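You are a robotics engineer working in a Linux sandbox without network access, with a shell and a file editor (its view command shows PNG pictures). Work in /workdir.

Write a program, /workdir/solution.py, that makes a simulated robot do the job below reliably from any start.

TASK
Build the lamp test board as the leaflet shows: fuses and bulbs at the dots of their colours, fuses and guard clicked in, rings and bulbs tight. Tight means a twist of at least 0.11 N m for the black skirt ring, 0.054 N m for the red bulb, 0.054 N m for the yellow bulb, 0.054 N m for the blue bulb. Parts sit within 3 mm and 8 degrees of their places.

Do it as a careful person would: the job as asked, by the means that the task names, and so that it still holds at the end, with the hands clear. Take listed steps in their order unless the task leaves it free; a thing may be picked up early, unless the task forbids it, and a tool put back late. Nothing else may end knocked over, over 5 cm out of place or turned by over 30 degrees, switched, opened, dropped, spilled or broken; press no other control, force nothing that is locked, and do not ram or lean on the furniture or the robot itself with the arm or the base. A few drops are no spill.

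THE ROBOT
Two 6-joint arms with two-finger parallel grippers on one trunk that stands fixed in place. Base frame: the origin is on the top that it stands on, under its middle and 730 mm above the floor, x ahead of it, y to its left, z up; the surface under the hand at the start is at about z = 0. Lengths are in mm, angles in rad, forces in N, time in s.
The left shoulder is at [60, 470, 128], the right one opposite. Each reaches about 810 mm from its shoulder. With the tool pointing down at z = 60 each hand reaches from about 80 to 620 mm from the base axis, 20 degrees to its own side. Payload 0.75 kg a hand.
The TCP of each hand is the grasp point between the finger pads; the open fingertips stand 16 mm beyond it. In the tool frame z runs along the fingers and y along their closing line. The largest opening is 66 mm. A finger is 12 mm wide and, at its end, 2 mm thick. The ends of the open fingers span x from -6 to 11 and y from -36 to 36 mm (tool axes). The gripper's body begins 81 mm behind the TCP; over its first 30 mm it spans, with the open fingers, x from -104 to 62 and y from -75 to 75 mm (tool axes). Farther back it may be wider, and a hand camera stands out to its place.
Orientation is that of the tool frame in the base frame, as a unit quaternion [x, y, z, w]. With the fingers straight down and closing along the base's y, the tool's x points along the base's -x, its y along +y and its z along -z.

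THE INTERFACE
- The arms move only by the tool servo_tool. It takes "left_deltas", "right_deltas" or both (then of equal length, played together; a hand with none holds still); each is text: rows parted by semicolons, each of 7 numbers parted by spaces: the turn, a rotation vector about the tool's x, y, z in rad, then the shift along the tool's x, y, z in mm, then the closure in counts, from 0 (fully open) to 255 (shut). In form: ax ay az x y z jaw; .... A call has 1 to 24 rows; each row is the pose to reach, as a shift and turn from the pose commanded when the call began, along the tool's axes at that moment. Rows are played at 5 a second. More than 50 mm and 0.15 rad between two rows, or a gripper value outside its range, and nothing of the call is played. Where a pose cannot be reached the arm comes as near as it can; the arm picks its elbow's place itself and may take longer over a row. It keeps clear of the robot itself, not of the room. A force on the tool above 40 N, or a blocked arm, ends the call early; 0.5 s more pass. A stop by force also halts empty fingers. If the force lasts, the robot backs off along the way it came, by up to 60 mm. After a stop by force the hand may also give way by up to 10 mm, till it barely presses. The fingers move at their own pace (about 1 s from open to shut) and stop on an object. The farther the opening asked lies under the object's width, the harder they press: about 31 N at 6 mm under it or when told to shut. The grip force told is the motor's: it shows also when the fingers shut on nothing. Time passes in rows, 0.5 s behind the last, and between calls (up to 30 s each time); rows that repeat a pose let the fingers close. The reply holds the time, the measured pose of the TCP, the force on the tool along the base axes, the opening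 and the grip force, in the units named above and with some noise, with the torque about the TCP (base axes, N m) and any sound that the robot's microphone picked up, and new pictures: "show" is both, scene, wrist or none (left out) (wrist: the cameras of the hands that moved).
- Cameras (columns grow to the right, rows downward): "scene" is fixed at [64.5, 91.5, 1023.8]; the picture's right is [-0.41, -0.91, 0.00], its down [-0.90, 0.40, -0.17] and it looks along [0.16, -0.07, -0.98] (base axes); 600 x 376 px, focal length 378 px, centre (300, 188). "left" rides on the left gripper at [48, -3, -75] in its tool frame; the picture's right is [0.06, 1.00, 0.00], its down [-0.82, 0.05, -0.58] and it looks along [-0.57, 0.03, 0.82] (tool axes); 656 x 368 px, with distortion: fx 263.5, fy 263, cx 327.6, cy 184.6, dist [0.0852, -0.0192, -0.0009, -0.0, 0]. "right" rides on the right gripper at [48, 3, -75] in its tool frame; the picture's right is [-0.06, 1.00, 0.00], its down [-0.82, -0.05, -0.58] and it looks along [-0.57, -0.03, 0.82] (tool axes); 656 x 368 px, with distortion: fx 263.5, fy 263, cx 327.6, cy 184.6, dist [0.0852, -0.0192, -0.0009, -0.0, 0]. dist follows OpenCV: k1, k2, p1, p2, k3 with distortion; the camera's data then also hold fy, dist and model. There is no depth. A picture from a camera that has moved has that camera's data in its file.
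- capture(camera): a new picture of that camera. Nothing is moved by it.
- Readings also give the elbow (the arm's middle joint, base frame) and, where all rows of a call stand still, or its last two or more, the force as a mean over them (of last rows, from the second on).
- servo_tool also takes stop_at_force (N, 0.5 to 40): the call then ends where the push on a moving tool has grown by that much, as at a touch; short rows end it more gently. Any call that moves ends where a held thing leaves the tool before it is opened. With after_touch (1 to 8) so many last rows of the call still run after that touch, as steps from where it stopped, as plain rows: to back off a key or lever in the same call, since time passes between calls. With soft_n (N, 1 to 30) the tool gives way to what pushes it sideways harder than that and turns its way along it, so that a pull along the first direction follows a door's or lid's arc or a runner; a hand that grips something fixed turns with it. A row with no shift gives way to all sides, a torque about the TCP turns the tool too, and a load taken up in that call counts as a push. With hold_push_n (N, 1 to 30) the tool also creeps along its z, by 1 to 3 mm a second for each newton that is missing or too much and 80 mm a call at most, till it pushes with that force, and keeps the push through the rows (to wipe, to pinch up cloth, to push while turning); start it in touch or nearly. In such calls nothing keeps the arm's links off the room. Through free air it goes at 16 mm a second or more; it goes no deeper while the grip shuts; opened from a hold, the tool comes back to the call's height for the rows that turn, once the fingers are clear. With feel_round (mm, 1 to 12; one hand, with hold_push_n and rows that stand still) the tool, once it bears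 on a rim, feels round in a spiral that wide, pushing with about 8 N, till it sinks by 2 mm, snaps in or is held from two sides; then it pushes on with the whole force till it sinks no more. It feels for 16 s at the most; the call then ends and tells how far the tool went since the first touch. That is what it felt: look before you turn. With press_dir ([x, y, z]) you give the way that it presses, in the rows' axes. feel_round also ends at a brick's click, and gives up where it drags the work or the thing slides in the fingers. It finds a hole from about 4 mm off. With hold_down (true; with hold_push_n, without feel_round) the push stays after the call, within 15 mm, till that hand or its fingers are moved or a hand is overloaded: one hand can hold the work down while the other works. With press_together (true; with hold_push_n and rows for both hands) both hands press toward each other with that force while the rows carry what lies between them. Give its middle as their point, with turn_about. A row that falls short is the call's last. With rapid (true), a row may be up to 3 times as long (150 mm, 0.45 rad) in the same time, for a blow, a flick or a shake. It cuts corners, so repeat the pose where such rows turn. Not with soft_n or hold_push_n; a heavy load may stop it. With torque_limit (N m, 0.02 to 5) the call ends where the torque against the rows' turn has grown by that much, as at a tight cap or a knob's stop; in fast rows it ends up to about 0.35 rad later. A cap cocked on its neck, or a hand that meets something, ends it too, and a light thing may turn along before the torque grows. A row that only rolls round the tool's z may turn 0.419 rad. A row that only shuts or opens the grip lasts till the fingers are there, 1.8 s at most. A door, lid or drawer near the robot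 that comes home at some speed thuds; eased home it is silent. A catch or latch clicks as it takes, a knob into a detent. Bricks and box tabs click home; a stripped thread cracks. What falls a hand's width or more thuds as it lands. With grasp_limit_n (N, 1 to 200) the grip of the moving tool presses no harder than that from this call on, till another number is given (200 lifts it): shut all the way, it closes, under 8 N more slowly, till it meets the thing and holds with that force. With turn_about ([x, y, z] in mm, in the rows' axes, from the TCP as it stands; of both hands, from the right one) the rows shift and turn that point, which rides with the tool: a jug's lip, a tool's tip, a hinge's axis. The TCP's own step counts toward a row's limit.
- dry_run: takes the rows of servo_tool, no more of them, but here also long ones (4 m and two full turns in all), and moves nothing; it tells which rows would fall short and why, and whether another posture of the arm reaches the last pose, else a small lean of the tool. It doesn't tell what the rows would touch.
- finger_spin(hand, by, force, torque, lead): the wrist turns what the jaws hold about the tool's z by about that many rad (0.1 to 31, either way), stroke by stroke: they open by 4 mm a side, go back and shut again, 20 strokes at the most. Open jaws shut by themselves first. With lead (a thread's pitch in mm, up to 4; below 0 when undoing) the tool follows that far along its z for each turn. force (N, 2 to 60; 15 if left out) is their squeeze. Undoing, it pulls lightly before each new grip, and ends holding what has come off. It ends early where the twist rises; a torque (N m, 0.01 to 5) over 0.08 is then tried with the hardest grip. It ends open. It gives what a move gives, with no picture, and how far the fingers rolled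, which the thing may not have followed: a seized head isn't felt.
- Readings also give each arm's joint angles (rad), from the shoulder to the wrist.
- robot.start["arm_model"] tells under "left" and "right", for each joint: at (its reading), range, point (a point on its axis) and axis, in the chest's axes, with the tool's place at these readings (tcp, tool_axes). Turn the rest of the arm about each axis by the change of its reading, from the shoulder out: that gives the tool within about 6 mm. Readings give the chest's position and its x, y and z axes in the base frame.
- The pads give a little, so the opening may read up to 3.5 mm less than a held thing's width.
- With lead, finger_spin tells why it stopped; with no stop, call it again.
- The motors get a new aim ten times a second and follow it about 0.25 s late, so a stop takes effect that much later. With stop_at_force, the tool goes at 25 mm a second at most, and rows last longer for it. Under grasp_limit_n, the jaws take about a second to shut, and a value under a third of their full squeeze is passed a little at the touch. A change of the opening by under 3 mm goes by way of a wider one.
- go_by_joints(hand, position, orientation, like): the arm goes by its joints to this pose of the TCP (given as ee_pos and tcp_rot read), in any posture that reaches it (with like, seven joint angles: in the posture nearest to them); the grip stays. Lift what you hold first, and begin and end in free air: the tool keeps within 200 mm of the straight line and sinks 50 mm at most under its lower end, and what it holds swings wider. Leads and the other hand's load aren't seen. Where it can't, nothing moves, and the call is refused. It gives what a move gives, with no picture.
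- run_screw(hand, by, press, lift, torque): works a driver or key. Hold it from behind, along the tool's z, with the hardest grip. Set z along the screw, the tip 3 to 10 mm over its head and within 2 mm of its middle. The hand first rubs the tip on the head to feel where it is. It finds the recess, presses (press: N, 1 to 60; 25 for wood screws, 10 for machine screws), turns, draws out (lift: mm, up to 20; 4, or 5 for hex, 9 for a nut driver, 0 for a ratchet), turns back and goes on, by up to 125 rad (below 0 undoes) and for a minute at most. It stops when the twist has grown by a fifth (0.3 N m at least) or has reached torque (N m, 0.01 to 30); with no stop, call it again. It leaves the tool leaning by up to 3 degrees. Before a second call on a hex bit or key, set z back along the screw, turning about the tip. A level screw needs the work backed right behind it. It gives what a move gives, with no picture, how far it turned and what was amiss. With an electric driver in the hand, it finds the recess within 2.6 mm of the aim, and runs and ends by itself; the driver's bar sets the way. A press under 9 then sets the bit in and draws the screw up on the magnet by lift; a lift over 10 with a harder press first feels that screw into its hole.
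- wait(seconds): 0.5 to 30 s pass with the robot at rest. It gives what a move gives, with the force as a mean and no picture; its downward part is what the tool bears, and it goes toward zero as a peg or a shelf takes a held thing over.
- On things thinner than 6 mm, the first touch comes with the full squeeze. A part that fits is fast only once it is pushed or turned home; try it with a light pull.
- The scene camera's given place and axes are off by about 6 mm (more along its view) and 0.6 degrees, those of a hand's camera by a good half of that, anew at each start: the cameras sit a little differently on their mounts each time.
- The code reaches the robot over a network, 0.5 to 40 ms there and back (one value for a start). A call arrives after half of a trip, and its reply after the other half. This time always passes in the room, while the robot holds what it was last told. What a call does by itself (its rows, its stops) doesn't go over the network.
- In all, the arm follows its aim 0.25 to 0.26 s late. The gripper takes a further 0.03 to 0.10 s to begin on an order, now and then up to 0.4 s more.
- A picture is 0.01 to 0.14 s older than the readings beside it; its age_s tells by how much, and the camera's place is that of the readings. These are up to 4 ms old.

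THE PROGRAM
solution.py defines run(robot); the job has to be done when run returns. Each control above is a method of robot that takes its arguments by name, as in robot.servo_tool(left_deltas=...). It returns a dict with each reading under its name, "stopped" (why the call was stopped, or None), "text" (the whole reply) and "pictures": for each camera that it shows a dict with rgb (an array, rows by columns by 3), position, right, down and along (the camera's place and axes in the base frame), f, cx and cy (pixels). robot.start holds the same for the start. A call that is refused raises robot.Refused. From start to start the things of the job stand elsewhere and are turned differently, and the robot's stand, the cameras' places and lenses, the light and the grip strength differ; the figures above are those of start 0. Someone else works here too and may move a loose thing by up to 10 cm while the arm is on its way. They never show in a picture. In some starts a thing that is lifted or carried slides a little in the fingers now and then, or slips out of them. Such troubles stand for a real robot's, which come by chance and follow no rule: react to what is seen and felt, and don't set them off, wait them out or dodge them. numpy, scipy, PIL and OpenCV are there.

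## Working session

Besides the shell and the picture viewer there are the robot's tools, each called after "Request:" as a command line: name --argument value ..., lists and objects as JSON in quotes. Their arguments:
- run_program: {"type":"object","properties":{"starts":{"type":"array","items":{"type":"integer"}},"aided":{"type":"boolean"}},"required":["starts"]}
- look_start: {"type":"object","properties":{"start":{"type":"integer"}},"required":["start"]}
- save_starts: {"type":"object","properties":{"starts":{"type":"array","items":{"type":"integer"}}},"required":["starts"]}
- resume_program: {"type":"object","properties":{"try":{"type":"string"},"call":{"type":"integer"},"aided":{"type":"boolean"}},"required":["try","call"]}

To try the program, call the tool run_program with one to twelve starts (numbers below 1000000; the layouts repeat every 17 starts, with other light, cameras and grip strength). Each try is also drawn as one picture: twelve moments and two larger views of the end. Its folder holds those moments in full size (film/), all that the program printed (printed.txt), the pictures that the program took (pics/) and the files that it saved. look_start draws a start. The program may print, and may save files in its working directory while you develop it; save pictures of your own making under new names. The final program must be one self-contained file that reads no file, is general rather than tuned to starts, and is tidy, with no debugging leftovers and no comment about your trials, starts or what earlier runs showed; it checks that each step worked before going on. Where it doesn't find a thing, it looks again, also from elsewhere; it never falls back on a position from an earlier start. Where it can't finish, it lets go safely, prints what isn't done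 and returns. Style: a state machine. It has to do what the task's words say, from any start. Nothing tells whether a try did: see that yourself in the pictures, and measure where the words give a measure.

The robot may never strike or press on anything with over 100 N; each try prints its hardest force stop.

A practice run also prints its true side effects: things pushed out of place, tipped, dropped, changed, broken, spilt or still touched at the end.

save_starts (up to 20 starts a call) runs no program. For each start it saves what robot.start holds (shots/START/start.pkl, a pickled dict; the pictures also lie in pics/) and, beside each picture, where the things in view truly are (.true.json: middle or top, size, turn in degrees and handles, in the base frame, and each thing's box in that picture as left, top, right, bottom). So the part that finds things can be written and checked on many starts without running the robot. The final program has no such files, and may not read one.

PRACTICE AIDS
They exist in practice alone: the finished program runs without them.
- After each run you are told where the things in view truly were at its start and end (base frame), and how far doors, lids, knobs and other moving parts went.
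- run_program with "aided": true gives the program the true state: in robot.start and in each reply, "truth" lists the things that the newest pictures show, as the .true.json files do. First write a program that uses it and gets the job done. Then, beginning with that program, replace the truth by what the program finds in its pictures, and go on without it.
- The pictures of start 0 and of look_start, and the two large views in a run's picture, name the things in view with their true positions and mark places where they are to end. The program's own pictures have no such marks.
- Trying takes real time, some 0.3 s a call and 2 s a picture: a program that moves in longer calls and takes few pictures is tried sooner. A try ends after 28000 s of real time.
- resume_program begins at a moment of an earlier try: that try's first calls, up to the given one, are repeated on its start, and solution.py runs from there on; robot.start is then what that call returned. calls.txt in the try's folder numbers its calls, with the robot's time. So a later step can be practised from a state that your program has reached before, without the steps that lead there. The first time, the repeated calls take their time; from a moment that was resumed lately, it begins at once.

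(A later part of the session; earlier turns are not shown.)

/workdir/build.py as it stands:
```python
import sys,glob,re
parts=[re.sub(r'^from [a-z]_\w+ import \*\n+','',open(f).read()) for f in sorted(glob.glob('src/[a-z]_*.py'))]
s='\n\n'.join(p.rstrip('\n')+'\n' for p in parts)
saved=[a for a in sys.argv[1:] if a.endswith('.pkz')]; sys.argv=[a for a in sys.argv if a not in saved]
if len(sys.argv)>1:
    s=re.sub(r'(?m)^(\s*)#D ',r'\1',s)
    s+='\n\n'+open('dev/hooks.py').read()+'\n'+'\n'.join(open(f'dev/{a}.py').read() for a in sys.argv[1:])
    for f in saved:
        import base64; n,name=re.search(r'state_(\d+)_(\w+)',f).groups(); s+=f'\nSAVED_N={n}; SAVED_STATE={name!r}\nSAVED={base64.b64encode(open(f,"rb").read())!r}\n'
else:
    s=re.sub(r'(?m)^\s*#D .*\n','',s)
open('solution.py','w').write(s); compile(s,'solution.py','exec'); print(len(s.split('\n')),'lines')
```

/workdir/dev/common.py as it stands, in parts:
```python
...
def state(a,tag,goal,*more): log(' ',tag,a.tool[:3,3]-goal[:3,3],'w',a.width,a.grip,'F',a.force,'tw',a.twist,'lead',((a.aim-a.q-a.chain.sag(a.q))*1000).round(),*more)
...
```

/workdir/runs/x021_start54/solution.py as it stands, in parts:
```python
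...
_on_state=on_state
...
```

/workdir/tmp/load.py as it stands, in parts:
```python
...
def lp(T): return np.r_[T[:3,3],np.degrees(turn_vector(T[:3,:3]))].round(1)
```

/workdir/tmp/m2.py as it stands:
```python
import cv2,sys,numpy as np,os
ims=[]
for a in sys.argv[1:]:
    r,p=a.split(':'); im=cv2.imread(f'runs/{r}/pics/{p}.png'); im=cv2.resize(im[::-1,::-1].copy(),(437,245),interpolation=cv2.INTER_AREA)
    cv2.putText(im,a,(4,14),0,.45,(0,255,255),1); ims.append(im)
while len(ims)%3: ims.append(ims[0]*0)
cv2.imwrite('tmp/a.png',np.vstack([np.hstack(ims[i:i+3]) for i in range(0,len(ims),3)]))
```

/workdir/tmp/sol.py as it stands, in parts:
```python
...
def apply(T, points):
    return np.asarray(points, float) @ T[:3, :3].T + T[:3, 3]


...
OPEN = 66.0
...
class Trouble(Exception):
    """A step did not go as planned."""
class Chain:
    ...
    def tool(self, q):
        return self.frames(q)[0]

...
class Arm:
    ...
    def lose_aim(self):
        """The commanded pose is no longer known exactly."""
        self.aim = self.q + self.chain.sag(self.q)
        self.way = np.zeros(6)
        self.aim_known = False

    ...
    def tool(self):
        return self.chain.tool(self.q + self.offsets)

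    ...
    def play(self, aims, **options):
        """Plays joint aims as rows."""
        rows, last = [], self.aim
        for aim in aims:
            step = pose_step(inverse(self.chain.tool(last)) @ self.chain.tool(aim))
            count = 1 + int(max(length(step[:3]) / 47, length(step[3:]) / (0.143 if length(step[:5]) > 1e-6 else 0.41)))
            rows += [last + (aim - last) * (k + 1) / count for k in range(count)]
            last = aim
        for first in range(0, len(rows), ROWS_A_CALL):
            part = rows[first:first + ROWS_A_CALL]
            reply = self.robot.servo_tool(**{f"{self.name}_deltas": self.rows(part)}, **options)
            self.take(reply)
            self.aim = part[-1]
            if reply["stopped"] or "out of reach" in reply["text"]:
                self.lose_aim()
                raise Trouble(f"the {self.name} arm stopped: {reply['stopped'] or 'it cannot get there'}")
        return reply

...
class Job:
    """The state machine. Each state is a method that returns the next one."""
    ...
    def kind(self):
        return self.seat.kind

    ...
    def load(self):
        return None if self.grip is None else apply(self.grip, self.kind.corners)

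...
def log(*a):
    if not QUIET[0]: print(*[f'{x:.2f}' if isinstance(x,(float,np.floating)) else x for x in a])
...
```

```bash
cd /workdir; cat > tmp/hi.py <<'E'
# hi.py glob: pictures taken from high up after the survey (= searches) in clean runs
import glob,json,sys,re,os
for d in sorted(glob.glob('runs/'+sys.argv[1])):
    calls=[l.split() for l in open(d+'/calls.txt')]
    first=next(int(c[0]) for c in calls if c[3]=='dry_run')
    out=[]
    for f in sorted(glob.glob(d+'/pics/*.json'),key=lambda f:int(os.path.basename(f).split('_')[0])):
        n=int(os.path.basename(f).split('_')[0]); j=json.load(open(f)); j=j.get('camera',j) if isinstance(j.get('camera'),dict) else j
        p=j['position']
        if n>first+2 and p[2]>245: out.append(f"{os.path.basename(f)[:-5]}({p[2]:.0f})")
    print(d[5:],' '.join(out))
E
python3 tmp/hi.py '02[67]*'
```

```text
026_start86 064_left(285) 070_left(266) 312_left(273) 315_left(282)
026_start87 065_left(277) 070_left(265)
026_start88 064_left(283) 070_left(266)
026_start89 064_left(289) 070_left(266) 090_left(278)
026_start90 065_left(284) 070_left(259)
026_start91 066_left(268) 071_left(254) 176_left(259)
026_start92 102_left(275) 172_right(271) 174_right(274) 178_right(274) 181_left(316) 183_left(318) 186_left(316) 188_left(316) 191_left(318) 193_left(287) 195_left(269) 198_left(284) 201_left(304) 203_left(280) 206_left(299) 209_right(316) 211_right(320) 213_right(318) 216_right(313) 258_left(317) 260_left(317) 742_right(287) 983_left(275) 985_left(273) 988_left(280) 991_left(317) 993_left(317) 996_left(315)
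026_start93 066_left(274) 071_left(266) 458_right(291)
026_start94 064_left(271) 070_left(250)
026_start95 065_left(298) 070_left(271) 380_right(289)
026_start96 065_left(279) 070_left(260) 232_left(273)
027_start100 066_left(279) 071_left(256)
027_start101 064_left(281) 070_left(261)
027_start114 065_left(281) 070_left(258) 597_left(273)
027_start115 067_left(283) 072_left(259)
027_start116 064_left(282) 070_left(261)
027_start117 066_left(274) 071_left(252)
027_start118 064_left(278) 070_left(259)
027_start119 065_left(269) 070_left(260) 093_right(286) 348_right(290)
027_start136 065_left(265) 070_left(256) 093_right(285)
027_start98 067_left(283) 072_left(257) 589_right(287)
027_start99 064_left(281) 070_left(260) 090_left(274)
```

```bash
cd /workdir; rm -f tmp/a.png; ls runs/026_start92/pics/*.png | sed 's/.*\///;s/.png//' | sort -n | sed -n 28,48p | tr '\n' ' '; echo;  ls runs/026_start92/pics/*.png | sed 's/.*\///;s/.png//' | sort -n | sed -n '55,68p;135,152p' | tr '\n' ' '; sed -n 135,172p runs/026_start92/calls.txt | tr '\n' ';' | sed 's/servo_tool//g'
```

```text
108_left 114_right 124_right 142_left 151_left 164_left 170_right 172_right 174_right 178_right 181_left 183_left 186_left 188_left 191_left 193_left 195_left 198_left 201_left 203_left 206_left 
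242_right 254_right 258_left 260_left 266_left 273_left 286_left 291_right 298_right 315_left 326_left 343_left 347_left 356_left 979_left 981_left 983_left 985_left 988_left 991_left 993_left 996_left 999_left 1011_left 1014_left 1017_left 1021_left 1029_left 1042_left 1046_left 1050_left 1073_left 135 249.8 s ;136 250.5 s ;137 251.4 s ;138 253.0 s ;139 254.1 s ;140 259.1 s ;141 259.1 s dry_run;142 259.2 s dry_run;143 263.7 s ;144 264.4 s ;145 266.8 s ;146 267.5 s ;147 275.2 s ;148 275.9 s ;149 281.6 s ;150 285.5 s ;151 286.3 s ;152 290.9 s ;153 292.9 s ;154 293.6 s ;155 296.3 s ;156 297.0 s ;157 301.5 s ;158 302.2 s ;159 307.0 s ;160 307.7 s ;161 313.5 s ;162 314.2 s ;163 319.0 s ;164 319.8 s ;165 324.2 s ;166 325.0 s ;167 331.8 s ;168 332.5 s ;169 340.8 s ;170 341.9 s ;171 342.6 s ;172 346.0 s ;
```

```bash
cd /workdir; r=026_start92; python3 tmp/m2.py $r:170_right $r:172_right $r:216_right $r:979_left $r:981_left $r:996_left; for x in 026_start86:312 026_start93:458 026_start95:380 026_start96:232 027_start114:597 027_start119:348 027_start98:589 026_start92:258 026_start92:742 026_start91:176; do r=${x%:*}; n=${x#*:}; echo -n "$x: "; ls runs/$r/pics/*.png | sed 's/.*\///;s/.png//' | sort -n | grep -B2 -A1 "^${n}_" | tr '\n' ' '; echo; done
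```

```text
026_start86:312: 293_left 297_left 312_left 315_left 
026_start93:458: 452_right 456_right 458_right 463_right 
026_start95:380: 373_left 378_right 380_right 384_right 
026_start96:232: 216_left 221_left 232_left 236_left 
027_start114:597: 560_left 595_left 597_left 599_left 
027_start119:348: 341_right 345_right 348_right 352_right 
027_start98:589: 581_left 587_right 589_right 593_right 
026_start92:258: 242_right 254_right 258_left 260_left 
026_start92:742: 735_left 740_right 742_right 746_right 
026_start91:176: 169_left 174_left 176_left 180_left 
```

View /workdir/tmp/a.png

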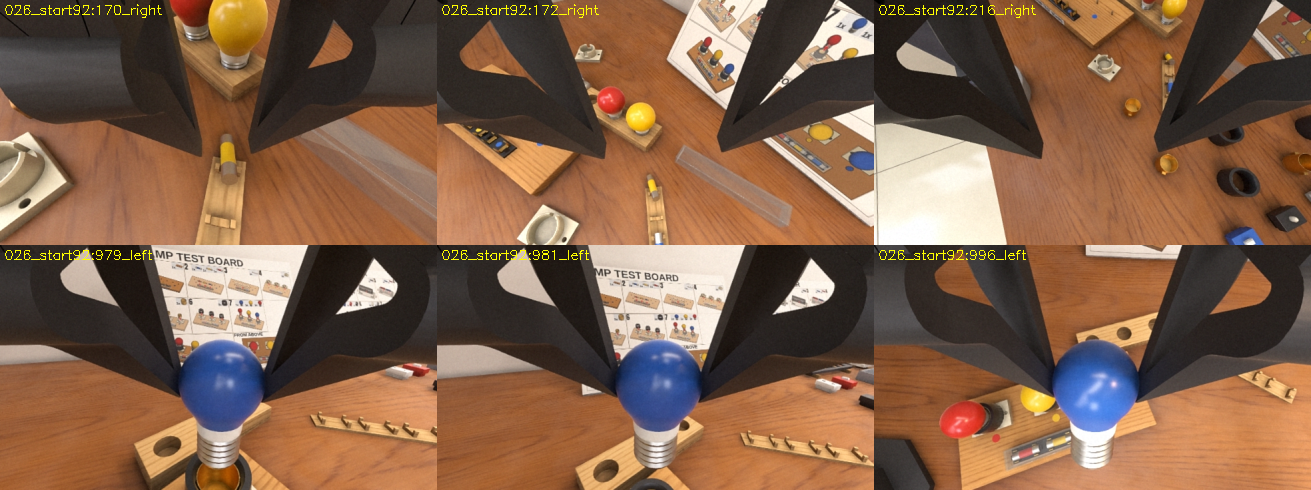

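```bash
cd /workdir; rm -f tmp/a.png; python3 tmp/m2.py 026_start86:293_left 026_start86:297_left 026_start86:315_left 026_start96:216_left 026_start96:221_left 026_start96:232_left 027_start114:560_left 027_start114:595_left 027_start114:597_left 026_start93:456_right 027_start119:345_right 027_start98:587_right
```

```text
(no output)
```

View /workdir/tmp/a.png

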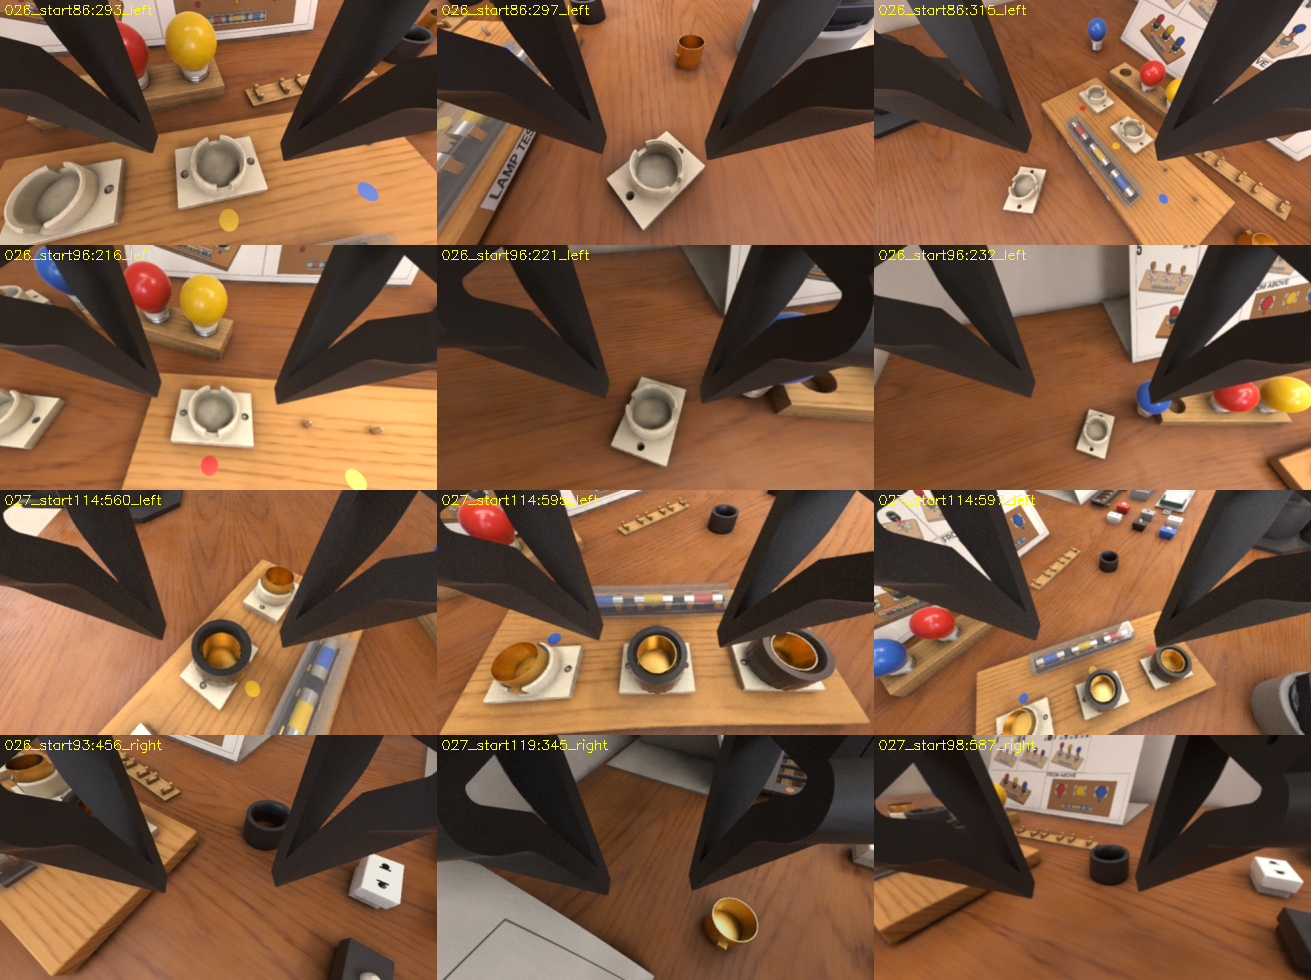

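```bash
cd /workdir
cat > dev/t11.py <<'E'
def prepare(job):
    rng=np.random.default_rng(int(abs(job.station.robot.start['pictures']['scene']['position'][0])*1e4)); carry0=job.carry; seen=set()
    def carry():
        arm=job.arm
        if id(job.part) in seen: return carry0()
        seen.add(id(job.part))
        if rng.random()>globals().get('DROP_P',{}).get(type(job.kind).__name__,0.4): return carry0()
        f,r=arm.follow,arm.rows
        def follow(path):
            k=int(np.clip(rng.choice([2,2,3,3,4,5,7,10]),2,max(len(path),2))); path=list(path)+[path[-1]]*2
            def rows(aims):
                out=r(aims).split(';'); c=int(np.clip(round((OPEN-arm.width-5)/0.26),0,255))
                return ';'.join(out[:-2]+[o.rsplit(' ',1)[0]+f' {c}' for o in out[-2:]])
            arm.rows=rows
            try: f(path[:k])
            finally: del arm.rows
            log('DROP',job.kind.name,'row',k,'of',len(path)-2,'low',apply(arm.tool,job.load)[:,2].min(),arm.tool[:3,3])
        arm.follow=follow
        try: carry0()
        finally: del arm.follow
        arm.play([arm.aim]); arm.lose_aim(); raise Trouble('provoked')
    Job.carry=lambda s:carry(); Job.carry.__name__='carry'
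def on_state(job,state):
    _on_state(job,state)
    done=sum(s.done for s in job.seats)
    if done!=getattr(on_state,'done',-1): on_state.done,on_state.t=done,SPY.clock
    if on_state.t==0 and 'SAVED' in globals(): on_state.t=SPY.clock
    if state.__name__=='choose' and getattr(on_state,'last','')=='search':
        k=job.kind.name.split(); log('AFTER SEARCH',None if job.part.pose is None else lp(job.part.pose),[(t['centre'],t['tilt']) for t in SPY.truth or [] if t['name'].split()[-1]==k[-1] and t['name'].split()[0]==k[0]])
    on_state.last=state.__name__
    if SPY.clock>2600 or SPY.clock-on_state.t>420: raise SystemExit
E
sed -i 's/^def on_state(job,state):\n    _on_state/X/' dev/t11.py; sed -i '1i _on_state=on_state' dev/t11.py; python3 build.py common t11; timeout 500 python3 tmp/sim.py 0 2>&1 | tail -3; tail -3 log.txt
```

```text
2528 lines
[331 p296 0s] -- report
[331 p296 0s] real 85.78 cpu 86.08 MB 364
```

Request:
run_program --starts '[103,104,105,106,107,108,110,111,112,113]' --aided true

```text
start 103: the program ran to its end; ended at 621 s after 380 calls; force stops 0; side effects: none; picture: runs/028_start103/film.png
truly, at the start (base frame, mm): wooden lamp base middle [313.0, 111.0, 17.0], turned -92.0 degrees; cream holder foot middle [65.0, 220.0, 12.0], turned -9.0 degrees; brass lamp shell middle [110.0, 14.0, 13.0], turned 120.0 degrees; cream holder foot middle [149.0, 148.0, 12.0], turned -139.0 degrees; brass lamp shell middle [346.0, -82.0, 13.0], turned -23.0 degrees; cream holder foot middle [344.0, 338.0, 12.0], turned 54.0 degrees; brass lamp shell middle [465.0, -209.0, 13.0], turned -158.0 degrees; black skirt ring middle [243.0, -95.0, 14.0], turned -177.0 degrees; red bulb middle [442.0, 168.0, 41.0], turned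 -89.0 degrees; red fuse middle [420.0, -68.0, 14.0], turned -87.0 degrees; black skirt ring middle [327.0, -173.0, 14.0], turned -87.0 degrees; yellow bulb middle [444.0, 108.0, 41.0], turned -89.0 degrees; yellow fuse middle [414.0, 32.0, 14.0], turned -87.0 degrees; black skirt ring middle [440.0, -141.0, 14.0], turned -83.0 degrees; blue bulb middle [463.0, 353.0, 37.0], turned -170.0 degrees; blue fuse middle [417.0, -18.0, 14.0], turned -87.0 degrees
truly, at the end (base frame, mm): wooden lamp base middle [313.0, 111.0, 17.0], turned -92.0 degrees; cream holder foot middle [338.0, 109.0, 31.0], turned 88.0 degrees; brass lamp shell middle [110.0, 14.0, 13.0], turned 120.0 degrees; cream holder foot middle [195.0, 92.0, 12.0], turned -98.0 degrees; brass lamp shell middle [346.0, -82.0, 13.0], turned -23.0 degrees; cream holder foot middle [341.0, 204.0, 31.0], turned 88.0 degrees; brass lamp shell middle [465.0, -209.0, 13.0], turned -158.0 degrees; black skirt ring middle [206.0, -62.0, 14.0], turned -175.0 degrees; red bulb middle [442.0, 168.0, 41.0], turned -89.0 degrees; red fuse middle [273.0, 161.0, 31.0], turned -92.0 degrees; black skirt ring middle [327.0, -173.0, 14.0], turned -87.0 degrees; yellow bulb middle [444.0, 108.0, 41.0], turned -89.0 degrees; yellow fuse middle [271.0, 112.0, 31.0], turned -92.0 degrees; black skirt ring middle [440.0, -141.0, 14.0], turned -83.0 degrees; blue bulb middle [463.0, 353.0, 37.0], turned -170.0 degrees; blue fuse middle [269.0, 62.0, 31.0], turned -92.0 degrees
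Not done: cream foot at the blue dot, brass shell at the red dot, brass shell at the yellow dot, brass shell at the blue dot, black ring at the red dot, black ring at the yellow dot, black ring at the blue dot, red bulb at the red dot, yellow bulb at the yellow dot, blue bulb at the blue dot

start 104: the program ran to its end; ended at 1107 s after 624 calls; force stops 1, the hardest at 44 N; side effects: none; picture: runs/028_start104/film.png
truly, at the start (base frame, mm): wooden lamp base middle [255.0, -80.0, 17.0], turned -90.0 degrees; cream holder foot middle [293.0, 143.0, 12.0], turned 156.0 degrees; brass lamp shell middle [42.0, -175.0, 13.0], turned 77.0 degrees; cream holder foot middle [175.0, 274.0, 12.0], turned 107.0 degrees; brass lamp shell middle [473.0, -385.0, 13.0], turned -156.0 degrees; cream holder foot middle [352.0, 284.0, 12.0], turned -166.0 degrees; brass lamp shell middle [10.0, -114.0, 13.0], turned -101.0 degrees; black skirt ring middle [237.0, -321.0, 14.0], turned 88.0 degrees; red bulb middle [406.0, 4.0, 41.0], turned -84.0 degrees; red fuse middle [396.0, -252.0, 5.0], turned -92.0 degrees; black skirt ring middle [320.0, -291.0, 14.0], turned 12.0 degrees; yellow bulb middle [413.0, -55.0, 41.0], turned -84.0 degrees; yellow fuse middle [370.0, -125.0, 14.0], turned -90.0 degrees; black skirt ring middle [366.0, -361.0, 14.0], turned 167.0 degrees; blue bulb middle [259.0, 219.0, 37.0], turned -15.0 degrees; blue fuse middle [370.0, -175.0, 14.0], turned -90.0 degrees
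truly, at the end (base frame, mm): wooden lamp base middle [164.0, -42.0, 17.0], turned -93.0 degrees; cream holder foot middle [183.0, -138.0, 31.0], turned 87.0 degrees; brass lamp shell middle [56.0, -177.0, 15.0], turned 157.0 degrees; cream holder foot middle [189.0, -42.0, 31.0], turned 86.0 degrees; brass lamp shell middle [184.0, -138.0, 40.0], turned -94.0 degrees; cream holder foot middle [194.0, 52.0, 31.0], turned 87.0 degrees; brass lamp shell middle [189.0, -42.0, 40.0], turned -93.0 degrees; black skirt ring middle [237.0, -321.0, 14.0], turned 88.0 degrees; red bulb middle [406.0, 4.0, 41.0], turned -84.0 degrees; red fuse middle [125.0, 10.0, 31.0], turned -93.0 degrees; black skirt ring middle [320.0, -291.0, 14.0], turned 12.0 degrees; yellow bulb middle [413.0, -55.0, 41.0], turned -84.0 degrees; yellow fuse middle [122.0, -38.0, 31.0], turned -93.0 degrees; blue bulb middle [259.0, 219.0, 37.0], turned -15.0 degrees; blue fuse middle [120.0, -88.0, 31.0], turned -93.0 degrees; clear fuse guard middle [122.0, -39.0, 30.0], turned -93.0 degrees
cut off

start 105: the program ran to its end; ended at 977 s after 730 calls; force stops 0; side effects: none; picture: runs/028_start105/film.png
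truly, at the start (base frame, mm): wooden lamp base middle [292.0, 89.0, 17.0], turned -93.0 degrees; cream holder foot middle [231.0, 358.0, 12.0], turned 122.0 degrees; brass lamp shell middle [161.0, 16.0, 13.0], turned 13.0 degrees; cream holder foot middle [157.0, 222.0, 12.0], turned 171.0 degrees; brass lamp shell middle [163.0, -73.0, 13.0], turned -178.0 degrees; cream holder foot middle [428.0, 374.0, 12.0], turned -62.0 degrees; brass lamp shell middle [350.0, -197.0, 13.0], turned 49.0 degrees; black skirt ring middle [265.0, -133.0, 14.0], turned 14.0 degrees; red bulb middle [461.0, 194.0, 41.0], turned -80.0 degrees; red fuse middle [424.0, -63.0, 14.0], turned -82.0 degrees; black skirt ring middle [345.0, -131.0, 14.0], turned -89.0 degrees; yellow bulb middle [472.0, 135.0, 41.0], turned -80.0 degrees; yellow fuse middle [410.0, 36.0, 14.0], turned -82.0 degrees; black skirt ring middle [416.0, -140.0, 14.0], turned -83.0 degrees; blue bulb middle [451.0, 253.0, 41.0], turned -80.0 degrees; blue fuse middle [417.0, -13.0, 14.0], turned -82.0 degrees
truly, at the end (base frame, mm): wooden lamp base middle [292.0, 88.0, 17.0], turned -93.0 degrees; cream holder foot middle [316.0, 86.0, 31.0], turned 85.0 degrees; brass lamp shell middle [322.0, 181.0, 40.0], turned 88.0 degrees; cream holder foot middle [311.0, -9.0, 31.0], turned -95.0 degrees; brass lamp shell middle [316.0, 86.0, 40.0], turned -94.0 degrees; cream holder foot middle [322.0, 181.0, 31.0], turned -94.0 degrees; brass lamp shell middle [310.0, -9.0, 40.0], turned 85.0 degrees; black skirt ring middle [316.0, 86.0, 43.0], turned 24.0 degrees; red bulb middle [461.0, 194.0, 41.0], turned -80.0 degrees; red fuse middle [253.0, 140.0, 31.0], turned -93.0 degrees; black skirt ring middle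 [214.0, -122.0, 21.0], turned 161.0 degrees; yellow bulb middle [472.0, 135.0, 41.0], turned -80.0 degrees; yellow fuse middle [250.0, 90.0, 31.0], turned -93.0 degrees; black skirt ring middle [311.0, -9.0, 43.0], turned -65.0 degrees; blue bulb middle [451.0, 253.0, 41.0], turned -80.0 degrees; blue fuse middle [248.0, 41.0, 31.0], turned -93.0 degrees
Not done: black ring at the red dot, red bulb at the red dot, yellow bulb at the yellow dot, blue bulb at the blue dot

start 106: the program ran to its end; ended at 1478 s after 1001 calls; force stops 0; side effects: tb skirt2 is still touched; picture: runs/028_start106/film.png
truly, at the start (base frame, mm): wooden lamp base middle [305.0, 70.0, 17.0], turned -90.0 degrees; cream holder foot middle [482.0, 329.0, 12.0], turned -69.0 degrees; brass lamp shell middle [134.0, 5.0, 13.0], turned -162.0 degrees; cream holder foot middle [500.0, 115.0, 12.0], turned -88.0 degrees; brass lamp shell middle [188.0, -173.0, 13.0], turned 120.0 degrees; cream holder foot middle [353.0, 267.0, 12.0], turned -76.0 degrees; brass lamp shell middle [189.0, -24.0, 13.0], turned 165.0 degrees; black skirt ring middle [63.0, -92.0, 14.0], turned -94.0 degrees; red bulb middle [436.0, 167.0, 41.0], turned -92.0 degrees; red fuse middle [402.0, -59.0, 14.0], turned -92.0 degrees; black skirt ring middle [330.0, -156.0, 14.0], turned 6.0 degrees; yellow bulb middle [434.0, 107.0, 41.0], turned -92.0 degrees; yellow fuse middle [404.0, 41.0, 14.0], turned -92.0 degrees; black skirt ring middle [413.0, -172.0, 14.0], turned -100.0 degrees; blue bulb middle [438.0, 227.0, 41.0], turned -92.0 degrees; blue fuse middle [403.0, -9.0, 14.0], turned -92.0 degrees
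truly, at the end (base frame, mm): wooden lamp base middle [305.0, 69.0, 17.0], turned -90.0 degrees; cream holder foot middle [328.0, 164.0, 31.0], turned -90.0 degrees; brass lamp shell middle [328.0, 164.0, 40.0], turned -91.0 degrees; cream holder foot middle [329.0, -26.0, 31.0], turned -91.0 degrees; brass lamp shell middle [329.0, -26.0, 40.0], turned 92.0 degrees; cream holder foot middle [329.0, 68.0, 31.0], turned -91.0 degrees; brass lamp shell middle [328.0, 69.0, 40.0], turned -91.0 degrees; black skirt ring middle [329.0, 68.0, 43.0], turned -65.0 degrees; red bulb middle [436.0, 167.0, 41.0], turned -92.0 degrees; red fuse middle [263.0, 119.0, 32.0], turned -90.0 degrees; black skirt ring middle [329.0, -26.0, 43.0], turned 18.0 degrees; yellow bulb middle [434.0, 107.0, 41.0], turned -92.0 degrees; yellow fuse middle [263.0, 68.0, 31.0], turned -90.0 degrees; black skirt ring middle [327.0, 163.0, 77.0], turned -118.0 degrees; blue bulb middle [438.0, 227.0, 41.0], turned -92.0 degrees; blue fuse middle [263.0, 19.0, 31.0], turned -90.0 degrees
cut off

start 107: the program ran to its end; ended at 717 s after 324 calls; force stops 0; side effects: none; picture: runs/028_start107/film.png
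truly, at the start (base frame, mm): wooden lamp base middle [316.0, 17.0, 17.0], turned -90.0 degrees; cream holder foot middle [354.0, 219.0, 12.0], turned -149.0 degrees; brass lamp shell middle [115.0, 3.0, 13.0], turned -39.0 degrees; cream holder foot middle [376.0, 352.0, 12.0], turned -86.0 degrees; brass lamp shell middle [204.0, 37.0, 13.0], turned -1.0 degrees; cream holder foot middle [470.0, 307.0, 12.0], turned 73.0 degrees; brass lamp shell middle [343.0, -259.0, 13.0], turned -153.0 degrees; black skirt ring middle [106.0, -139.0, 14.0], turned -122.0 degrees; red bulb middle [442.0, 136.0, 41.0], turned -100.0 degrees; red fuse middle [425.0, -112.0, 14.0], turned -86.0 degrees; black skirt ring middle [234.0, -215.0, 14.0], turned -119.0 degrees; yellow bulb middle [432.0, 77.0, 41.0], turned -100.0 degrees; yellow fuse middle [418.0, -12.0, 14.0], turned -86.0 degrees; black skirt ring middle [463.0, -185.0, 14.0], turned -129.0 degrees; blue bulb middle [453.0, 195.0, 41.0], turned -100.0 degrees; blue fuse middle [421.0, -62.0, 14.0], turned -86.0 degrees
truly, at the end (base frame, mm): wooden lamp base middle [316.0, 17.0, 17.0], turned -90.0 degrees; cream holder foot middle [354.0, 219.0, 12.0], turned -149.0 degrees; brass lamp shell middle [115.0, 3.0, 13.0], turned -39.0 degrees; cream holder foot middle [376.0, 352.0, 12.0], turned -86.0 degrees; brass lamp shell middle [204.0, 37.0, 13.0], turned -1.0 degrees; cream holder foot middle [470.0, 307.0, 12.0], turned 73.0 degrees; brass lamp shell middle [343.0, -259.0, 13.0], turned -153.0 degrees; black skirt ring middle [106.0, -139.0, 14.0], turned -122.0 degrees; red bulb middle [442.0, 136.0, 41.0], turned -100.0 degrees; red fuse middle [387.0, -71.0, 5.0], turned -90.0 degrees; black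 skirt ring middle [234.0, -215.0, 14.0], turned -119.0 degrees; yellow bulb middle [432.0, 77.0, 41.0], turned -100.0 degrees; yellow fuse middle [274.0, 16.0, 31.0], turned -90.0 degrees; black skirt ring middle [463.0, -185.0, 14.0], turned -129.0 degrees; blue bulb middle [453.0, 195.0, 41.0], turned -100.0 degrees; blue fuse middle [400.0, -53.0, 5.0], turned -87.0 degrees
cut off

start 108: the program ran to its end; ended at 1483 s after 952 calls; force stops 0; side effects: none; picture: runs/028_start108/film.png
truly, at the start (base frame, mm): wooden lamp base middle [208.0, 84.0, 17.0], turned 95.0 degrees; cream holder foot middle [133.0, 345.0, 12.0], turned 97.0 degrees; brass lamp shell middle [54.0, -217.0, 13.0], turned 19.0 degrees; cream holder foot middle [340.0, 382.0, 12.0], turned 165.0 degrees; brass lamp shell middle [109.0, -286.0, 13.0], turned -21.0 degrees; cream holder foot middle [394.0, 299.0, 12.0], turned -82.0 degrees; brass lamp shell middle [420.0, -299.0, 13.0], turned 151.0 degrees; black skirt ring middle [168.0, -121.0, 14.0], turned -47.0 degrees; red bulb middle [334.0, 166.0, 41.0], turned -88.0 degrees; red fuse middle [278.0, -233.0, 5.0], turned 26.0 degrees; black skirt ring middle [190.0, -210.0, 14.0], turned -97.0 degrees; yellow bulb middle [336.0, 106.0, 41.0], turned -88.0 degrees; yellow fuse middle [357.0, -2.0, 5.0], turned -103.0 degrees; black skirt ring middle [342.0, -250.0, 14.0], turned -72.0 degrees; blue bulb middle [332.0, 226.0, 41.0], turned -88.0 degrees; blue fuse middle [321.0, -27.0, 14.0], turned -92.0 degrees
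truly, at the end (base frame, mm): wooden lamp base middle [208.0, 84.0, 17.0], turned 95.0 degrees; cream holder foot middle [184.0, 82.0, 31.0], turned 94.0 degrees; cream holder foot middle [176.0, 177.0, 31.0], turned 95.0 degrees; cream holder foot middle [193.0, -13.0, 31.0], turned -85.0 degrees; black skirt ring middle [176.0, 177.0, 43.0], turned -34.0 degrees; red bulb middle [193.0, -12.0, 66.0], turned 69.0 degrees; red fuse middle [254.0, 37.0, 31.0], turned 95.0 degrees; black skirt ring middle [184.0, 82.0, 43.0], turned -80.0 degrees; yellow bulb middle [185.0, 82.0, 66.0], turned 66.0 degrees; yellow fuse middle [250.0, 87.0, 31.0], turned -85.0 degrees; black skirt ring middle [193.0, -13.0, 43.0], turned -29.0 degrees; blue bulb middle [176.0, 177.0, 66.0], turned 61.0 degrees; blue fuse middle [246.0, 137.0, 31.0], turned -85.0 degrees; clear fuse guard middle [250.0, 88.0, 30.0], turned -85.0 degrees; grey dimmer module middle [285.0, -380.0, 14.0], turned -90.0 degrees; red switch module middle [360.0, -380.0, 13.0], turned -90.0 degrees
The lamp test board is built.

start 110: the program ran to its end; ended at 634 s after 350 calls; force stops 2, the hardest at 57 N; side effects: none; picture: runs/028_start110/film.png
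truly, at the start (base frame, mm): wooden lamp base middle [257.0, -131.0, 17.0], turned -90.0 degrees; cream holder foot middle [117.0, -56.0, 12.0], turned 5.0 degrees; brass lamp shell middle [363.0, -284.0, 13.0], turned -143.0 degrees; cream holder foot middle [197.0, 184.0, 12.0], turned 166.0 degrees; brass lamp shell middle [80.0, -299.0, 13.0], turned -166.0 degrees; cream holder foot middle [398.0, 146.0, 12.0], turned 128.0 degrees; brass lamp shell middle [147.0, -159.0, 13.0], turned -18.0 degrees; black skirt ring middle [63.0, -174.0, 14.0], turned -41.0 degrees; red bulb middle [302.0, 124.0, 41.0], turned -83.0 degrees; red fuse middle [368.0, -184.0, 14.0], turned -100.0 degrees; black skirt ring middle [283.0, -333.0, 14.0], turned -40.0 degrees; yellow bulb middle [310.0, 65.0, 41.0], turned -83.0 degrees; yellow fuse middle [385.0, -85.0, 14.0], turned -100.0 degrees; black skirt ring middle [359.0, -357.0, 14.0], turned 174.0 degrees; blue bulb middle [294.0, 184.0, 41.0], turned -83.0 degrees; blue fuse middle [376.0, -135.0, 14.0], turned -100.0 degrees
truly, at the end (base frame, mm): wooden lamp base middle [257.0, -130.0, 17.0], turned -90.0 degrees; cream holder foot middle [117.0, -56.0, 12.0], turned 5.0 degrees; brass lamp shell middle [363.0, -284.0, 13.0], turned -143.0 degrees; cream holder foot middle [197.0, 184.0, 12.0], turned 166.0 degrees; brass lamp shell middle [80.0, -299.0, 13.0], turned -166.0 degrees; cream holder foot middle [398.0, 146.0, 12.0], turned 128.0 degrees; brass lamp shell middle [147.0, -159.0, 13.0], turned -18.0 degrees; black skirt ring middle [63.0, -174.0, 14.0], turned -41.0 degrees; red bulb middle [302.0, 124.0, 41.0], turned -83.0 degrees; red fuse middle [215.0, -79.0, 31.0], turned -90.0 degrees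; black skirt ring middle [283.0, -333.0, 14.0], turned -40.0 degrees; yellow bulb middle [310.0, 65.0, 41.0], turned -83.0 degrees; yellow fuse middle [215.0, -129.0, 31.0], turned -90.0 degrees; black skirt ring middle [359.0, -357.0, 14.0], turned 174.0 degrees; blue bulb middle [294.0, 184.0, 41.0], turned -83.0 degrees; blue fuse middle [215.0, -179.0, 31.0], turned -90.0 degrees
Not done: guard, cream foot at the red dot, cream foot at the yellow dot, cream foot at the blue dot, brass shell at the red dot, brass shell at the yellow dot, brass shell at the blue dot, black ring at the red dot, black ring at the yellow dot, black ring at the blue dot, red bulb at the red dot, yellow bulb at the yellow dot, blue bulb at the blue dot

start 111: the program ran to its end; ended at 1087 s after 633 calls; force stops 0; side effects: none; picture: runs/028_start111/film.png
truly, at the start (base frame, mm): wooden lamp base middle [305.0, 70.0, 17.0], turned -90.0 degrees; cream holder foot middle [221.0, 380.0, 12.0], turned 25.0 degrees; brass lamp shell middle [175.0, 60.0, 13.0], turned 115.0 degrees; cream holder foot middle [184.0, 168.0, 12.0], turned -158.0 degrees; brass lamp shell middle [157.0, -30.0, 13.0], turned -53.0 degrees; cream holder foot middle [311.0, 344.0, 12.0], turned 86.0 degrees; brass lamp shell middle [124.0, -93.0, 13.0], turned 40.0 degrees; black skirt ring middle [259.0, -175.0, 14.0], turned -65.0 degrees; red bulb middle [479.0, 166.0, 41.0], turned -88.0 degrees; red fuse middle [417.0, -69.0, 14.0], turned -92.0 degrees; black skirt ring middle [335.0, -153.0, 14.0], turned -73.0 degrees; yellow bulb middle [481.0, 106.0, 41.0], turned -88.0 degrees; yellow fuse middle [398.0, 38.0, 5.0], turned 101.0 degrees; black skirt ring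 middle [401.0, -144.0, 14.0], turned -93.0 degrees; blue bulb middle [378.0, 404.0, 37.0], turned 93.0 degrees; blue fuse middle [418.0, -19.0, 14.0], turned -92.0 degrees
truly, at the end (base frame, mm): wooden lamp base middle [305.0, 70.0, 17.0], turned -90.0 degrees; cream holder foot middle [329.0, 164.0, 31.0], turned 90.0 degrees; brass lamp shell middle [199.0, 37.0, 15.0], turned -98.0 degrees; cream holder foot middle [330.0, -25.0, 31.0], turned -90.0 degrees; brass lamp shell middle [329.0, 69.0, 40.0], turned 90.0 degrees; cream holder foot middle [329.0, 69.0, 31.0], turned 90.0 degrees; brass lamp shell middle [329.0, -24.0, 40.0], turned -92.0 degrees; black skirt ring middle [259.0, -175.0, 14.0], turned -65.0 degrees; red bulb middle [479.0, 166.0, 41.0], turned -88.0 degrees; red fuse middle [263.0, 119.0, 32.0], turned -90.0 degrees; black skirt ring middle [335.0, -153.0, 14.0], turned -73.0 degrees; yellow bulb middle [481.0, 106.0, 41.0], turned -88.0 degrees; yellow fuse middle [263.0, 69.0, 31.0], turned -90.0 degrees; black skirt ring middle [401.0, -144.0, 14.0], turned -93.0 degrees; blue bulb middle [378.0, 404.0, 37.0], turned 93.0 degrees; blue fuse middle [263.0, 20.0, 31.0], turned -90.0 degrees
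cut off

start 112: the program ran to its end; ended at 1055 s after 583 calls; force stops 0; side effects: none; picture: runs/028_start112/film.png
truly, at the start (base frame, mm): wooden lamp base middle [289.0, -15.0, 17.0], turned -90.0 degrees; cream holder foot middle [432.0, 267.0, 12.0], turned 18.0 degrees; brass lamp shell middle [170.0, -99.0, 13.0], turned -125.0 degrees; cream holder foot middle [315.0, 196.0, 12.0], turned -44.0 degrees; brass lamp shell middle [470.0, -261.0, 13.0], turned 56.0 degrees; cream holder foot middle [252.0, 315.0, 12.0], turned -117.0 degrees; brass lamp shell middle [489.0, 104.0, 13.0], turned 116.0 degrees; black skirt ring middle [88.0, -211.0, 14.0], turned -116.0 degrees; red bulb middle [421.0, 65.0, 41.0], turned -92.0 degrees; red fuse middle [416.0, -201.0, 14.0], turned -92.0 degrees; black skirt ring middle [288.0, -279.0, 14.0], turned -62.0 degrees; yellow bulb middle [419.0, 5.0, 41.0], turned -92.0 degrees; yellow fuse middle [419.0, -102.0, 14.0], turned -92.0 degrees; black skirt ring middle [395.0, -301.0, 14.0], turned 0.0 degrees; blue bulb middle [423.0, 125.0, 41.0], turned -92.0 degrees; blue fuse middle [417.0, -151.0, 14.0], turned -92.0 degrees
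truly, at the end (base frame, mm): wooden lamp base middle [289.0, -16.0, 17.0], turned -90.0 degrees; cream holder foot middle [313.0, -15.0, 31.0], turned -90.0 degrees; brass lamp shell middle [313.0, -15.0, 40.0], turned -90.0 degrees; cream holder foot middle [313.0, -110.0, 31.0], turned -90.0 degrees; brass lamp shell middle [469.0, -293.0, 15.0], turned -2.0 degrees; cream holder foot middle [313.0, 79.0, 31.0], turned -90.0 degrees; brass lamp shell middle [314.0, 78.0, 40.0], turned 90.0 degrees; black skirt ring middle [88.0, -211.0, 14.0], turned -116.0 degrees; red bulb middle [421.0, 65.0, 41.0], turned -92.0 degrees; red fuse middle [247.0, 34.0, 31.0], turned -90.0 degrees; black skirt ring middle [288.0, -279.0, 14.0], turned -62.0 degrees; yellow bulb middle [419.0, 5.0, 41.0], turned -92.0 degrees; yellow fuse middle [247.0, -15.0, 31.0], turned -90.0 degrees; black skirt ring middle [395.0, -301.0, 14.0], turned 0.0 degrees; blue bulb middle [423.0, 125.0, 41.0], turned -92.0 degrees; blue fuse middle [247.0, -65.0, 31.0], turned -90.0 degrees
Not done: brass shell at the blue dot, black ring at the red dot, black ring at the yellow dot, black ring at the blue dot, red bulb at the red dot, yellow bulb at the yellow dot, blue bulb at the blue dot

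start 113: the program ran to its end; ended at 977 s after 553 calls; force stops 0; side effects: none; picture: runs/028_start113/film.png
truly, at the start (base frame, mm): wooden lamp base middle [248.0, -1.0, 17.0], turned -89.0 degrees; cream holder foot middle [397.0, 356.0, 12.0], turned 151.0 degrees; brass lamp shell middle [122.0, -49.0, 13.0], turned 68.0 degrees; cream holder foot middle [262.0, 262.0, 12.0], turned 87.0 degrees; brass lamp shell middle [461.0, -261.0, 13.0], turned -43.0 degrees; cream holder foot middle [207.0, 396.0, 12.0], turned 55.0 degrees; brass lamp shell middle [358.0, -266.0, 13.0], turned -115.0 degrees; black skirt ring middle [31.0, -97.0, 14.0], turned -95.0 degrees; red bulb middle [385.0, 171.0, 41.0], turned -104.0 degrees; red fuse middle [362.0, -118.0, 14.0], turned -87.0 degrees; black skirt ring middle [268.0, -232.0, 14.0], turned 114.0 degrees; yellow bulb middle [370.0, 113.0, 41.0], turned -104.0 degrees; yellow fuse middle [420.0, -42.0, 5.0], turned 107.0 degrees; black skirt ring middle [438.0, -193.0, 14.0], turned -88.0 degrees; blue bulb middle [409.0, 270.0, 37.0], turned 93.0 degrees; blue fuse middle [360.0, -68.0, 14.0], turned -87.0 degrees
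truly, at the end (base frame, mm): wooden lamp base middle [248.0, -1.0, 17.0], turned -89.0 degrees; cream holder foot middle [271.0, -1.0, 31.0], turned 91.0 degrees; brass lamp shell middle [111.0, -72.0, 15.0], turned 154.0 degrees; cream holder foot middle [273.0, -96.0, 31.0], turned 91.0 degrees; brass lamp shell middle [271.0, -2.0, 40.0], turned -88.0 degrees; cream holder foot middle [269.0, 95.0, 31.0], turned 91.0 degrees; brass lamp shell middle [274.0, -96.0, 40.0], turned -90.0 degrees; black skirt ring middle [31.0, -97.0, 14.0], turned -95.0 degrees; red bulb middle [385.0, 171.0, 41.0], turned -104.0 degrees; red fuse middle [205.0, 48.0, 31.0], turned -89.0 degrees; black skirt ring middle [268.0, -232.0, 14.0], turned 114.0 degrees; yellow bulb middle [370.0, 113.0, 41.0], turned -104.0 degrees; yellow fuse middle [206.0, -1.0, 31.0], turned 91.0 degrees; black skirt ring middle [438.0, -193.0, 14.0], turned -88.0 degrees; blue bulb middle [409.0, 270.0, 37.0], turned 93.0 degrees; blue fuse middle [207.0, -51.0, 31.0], turned -89.0 degrees
cut off
```

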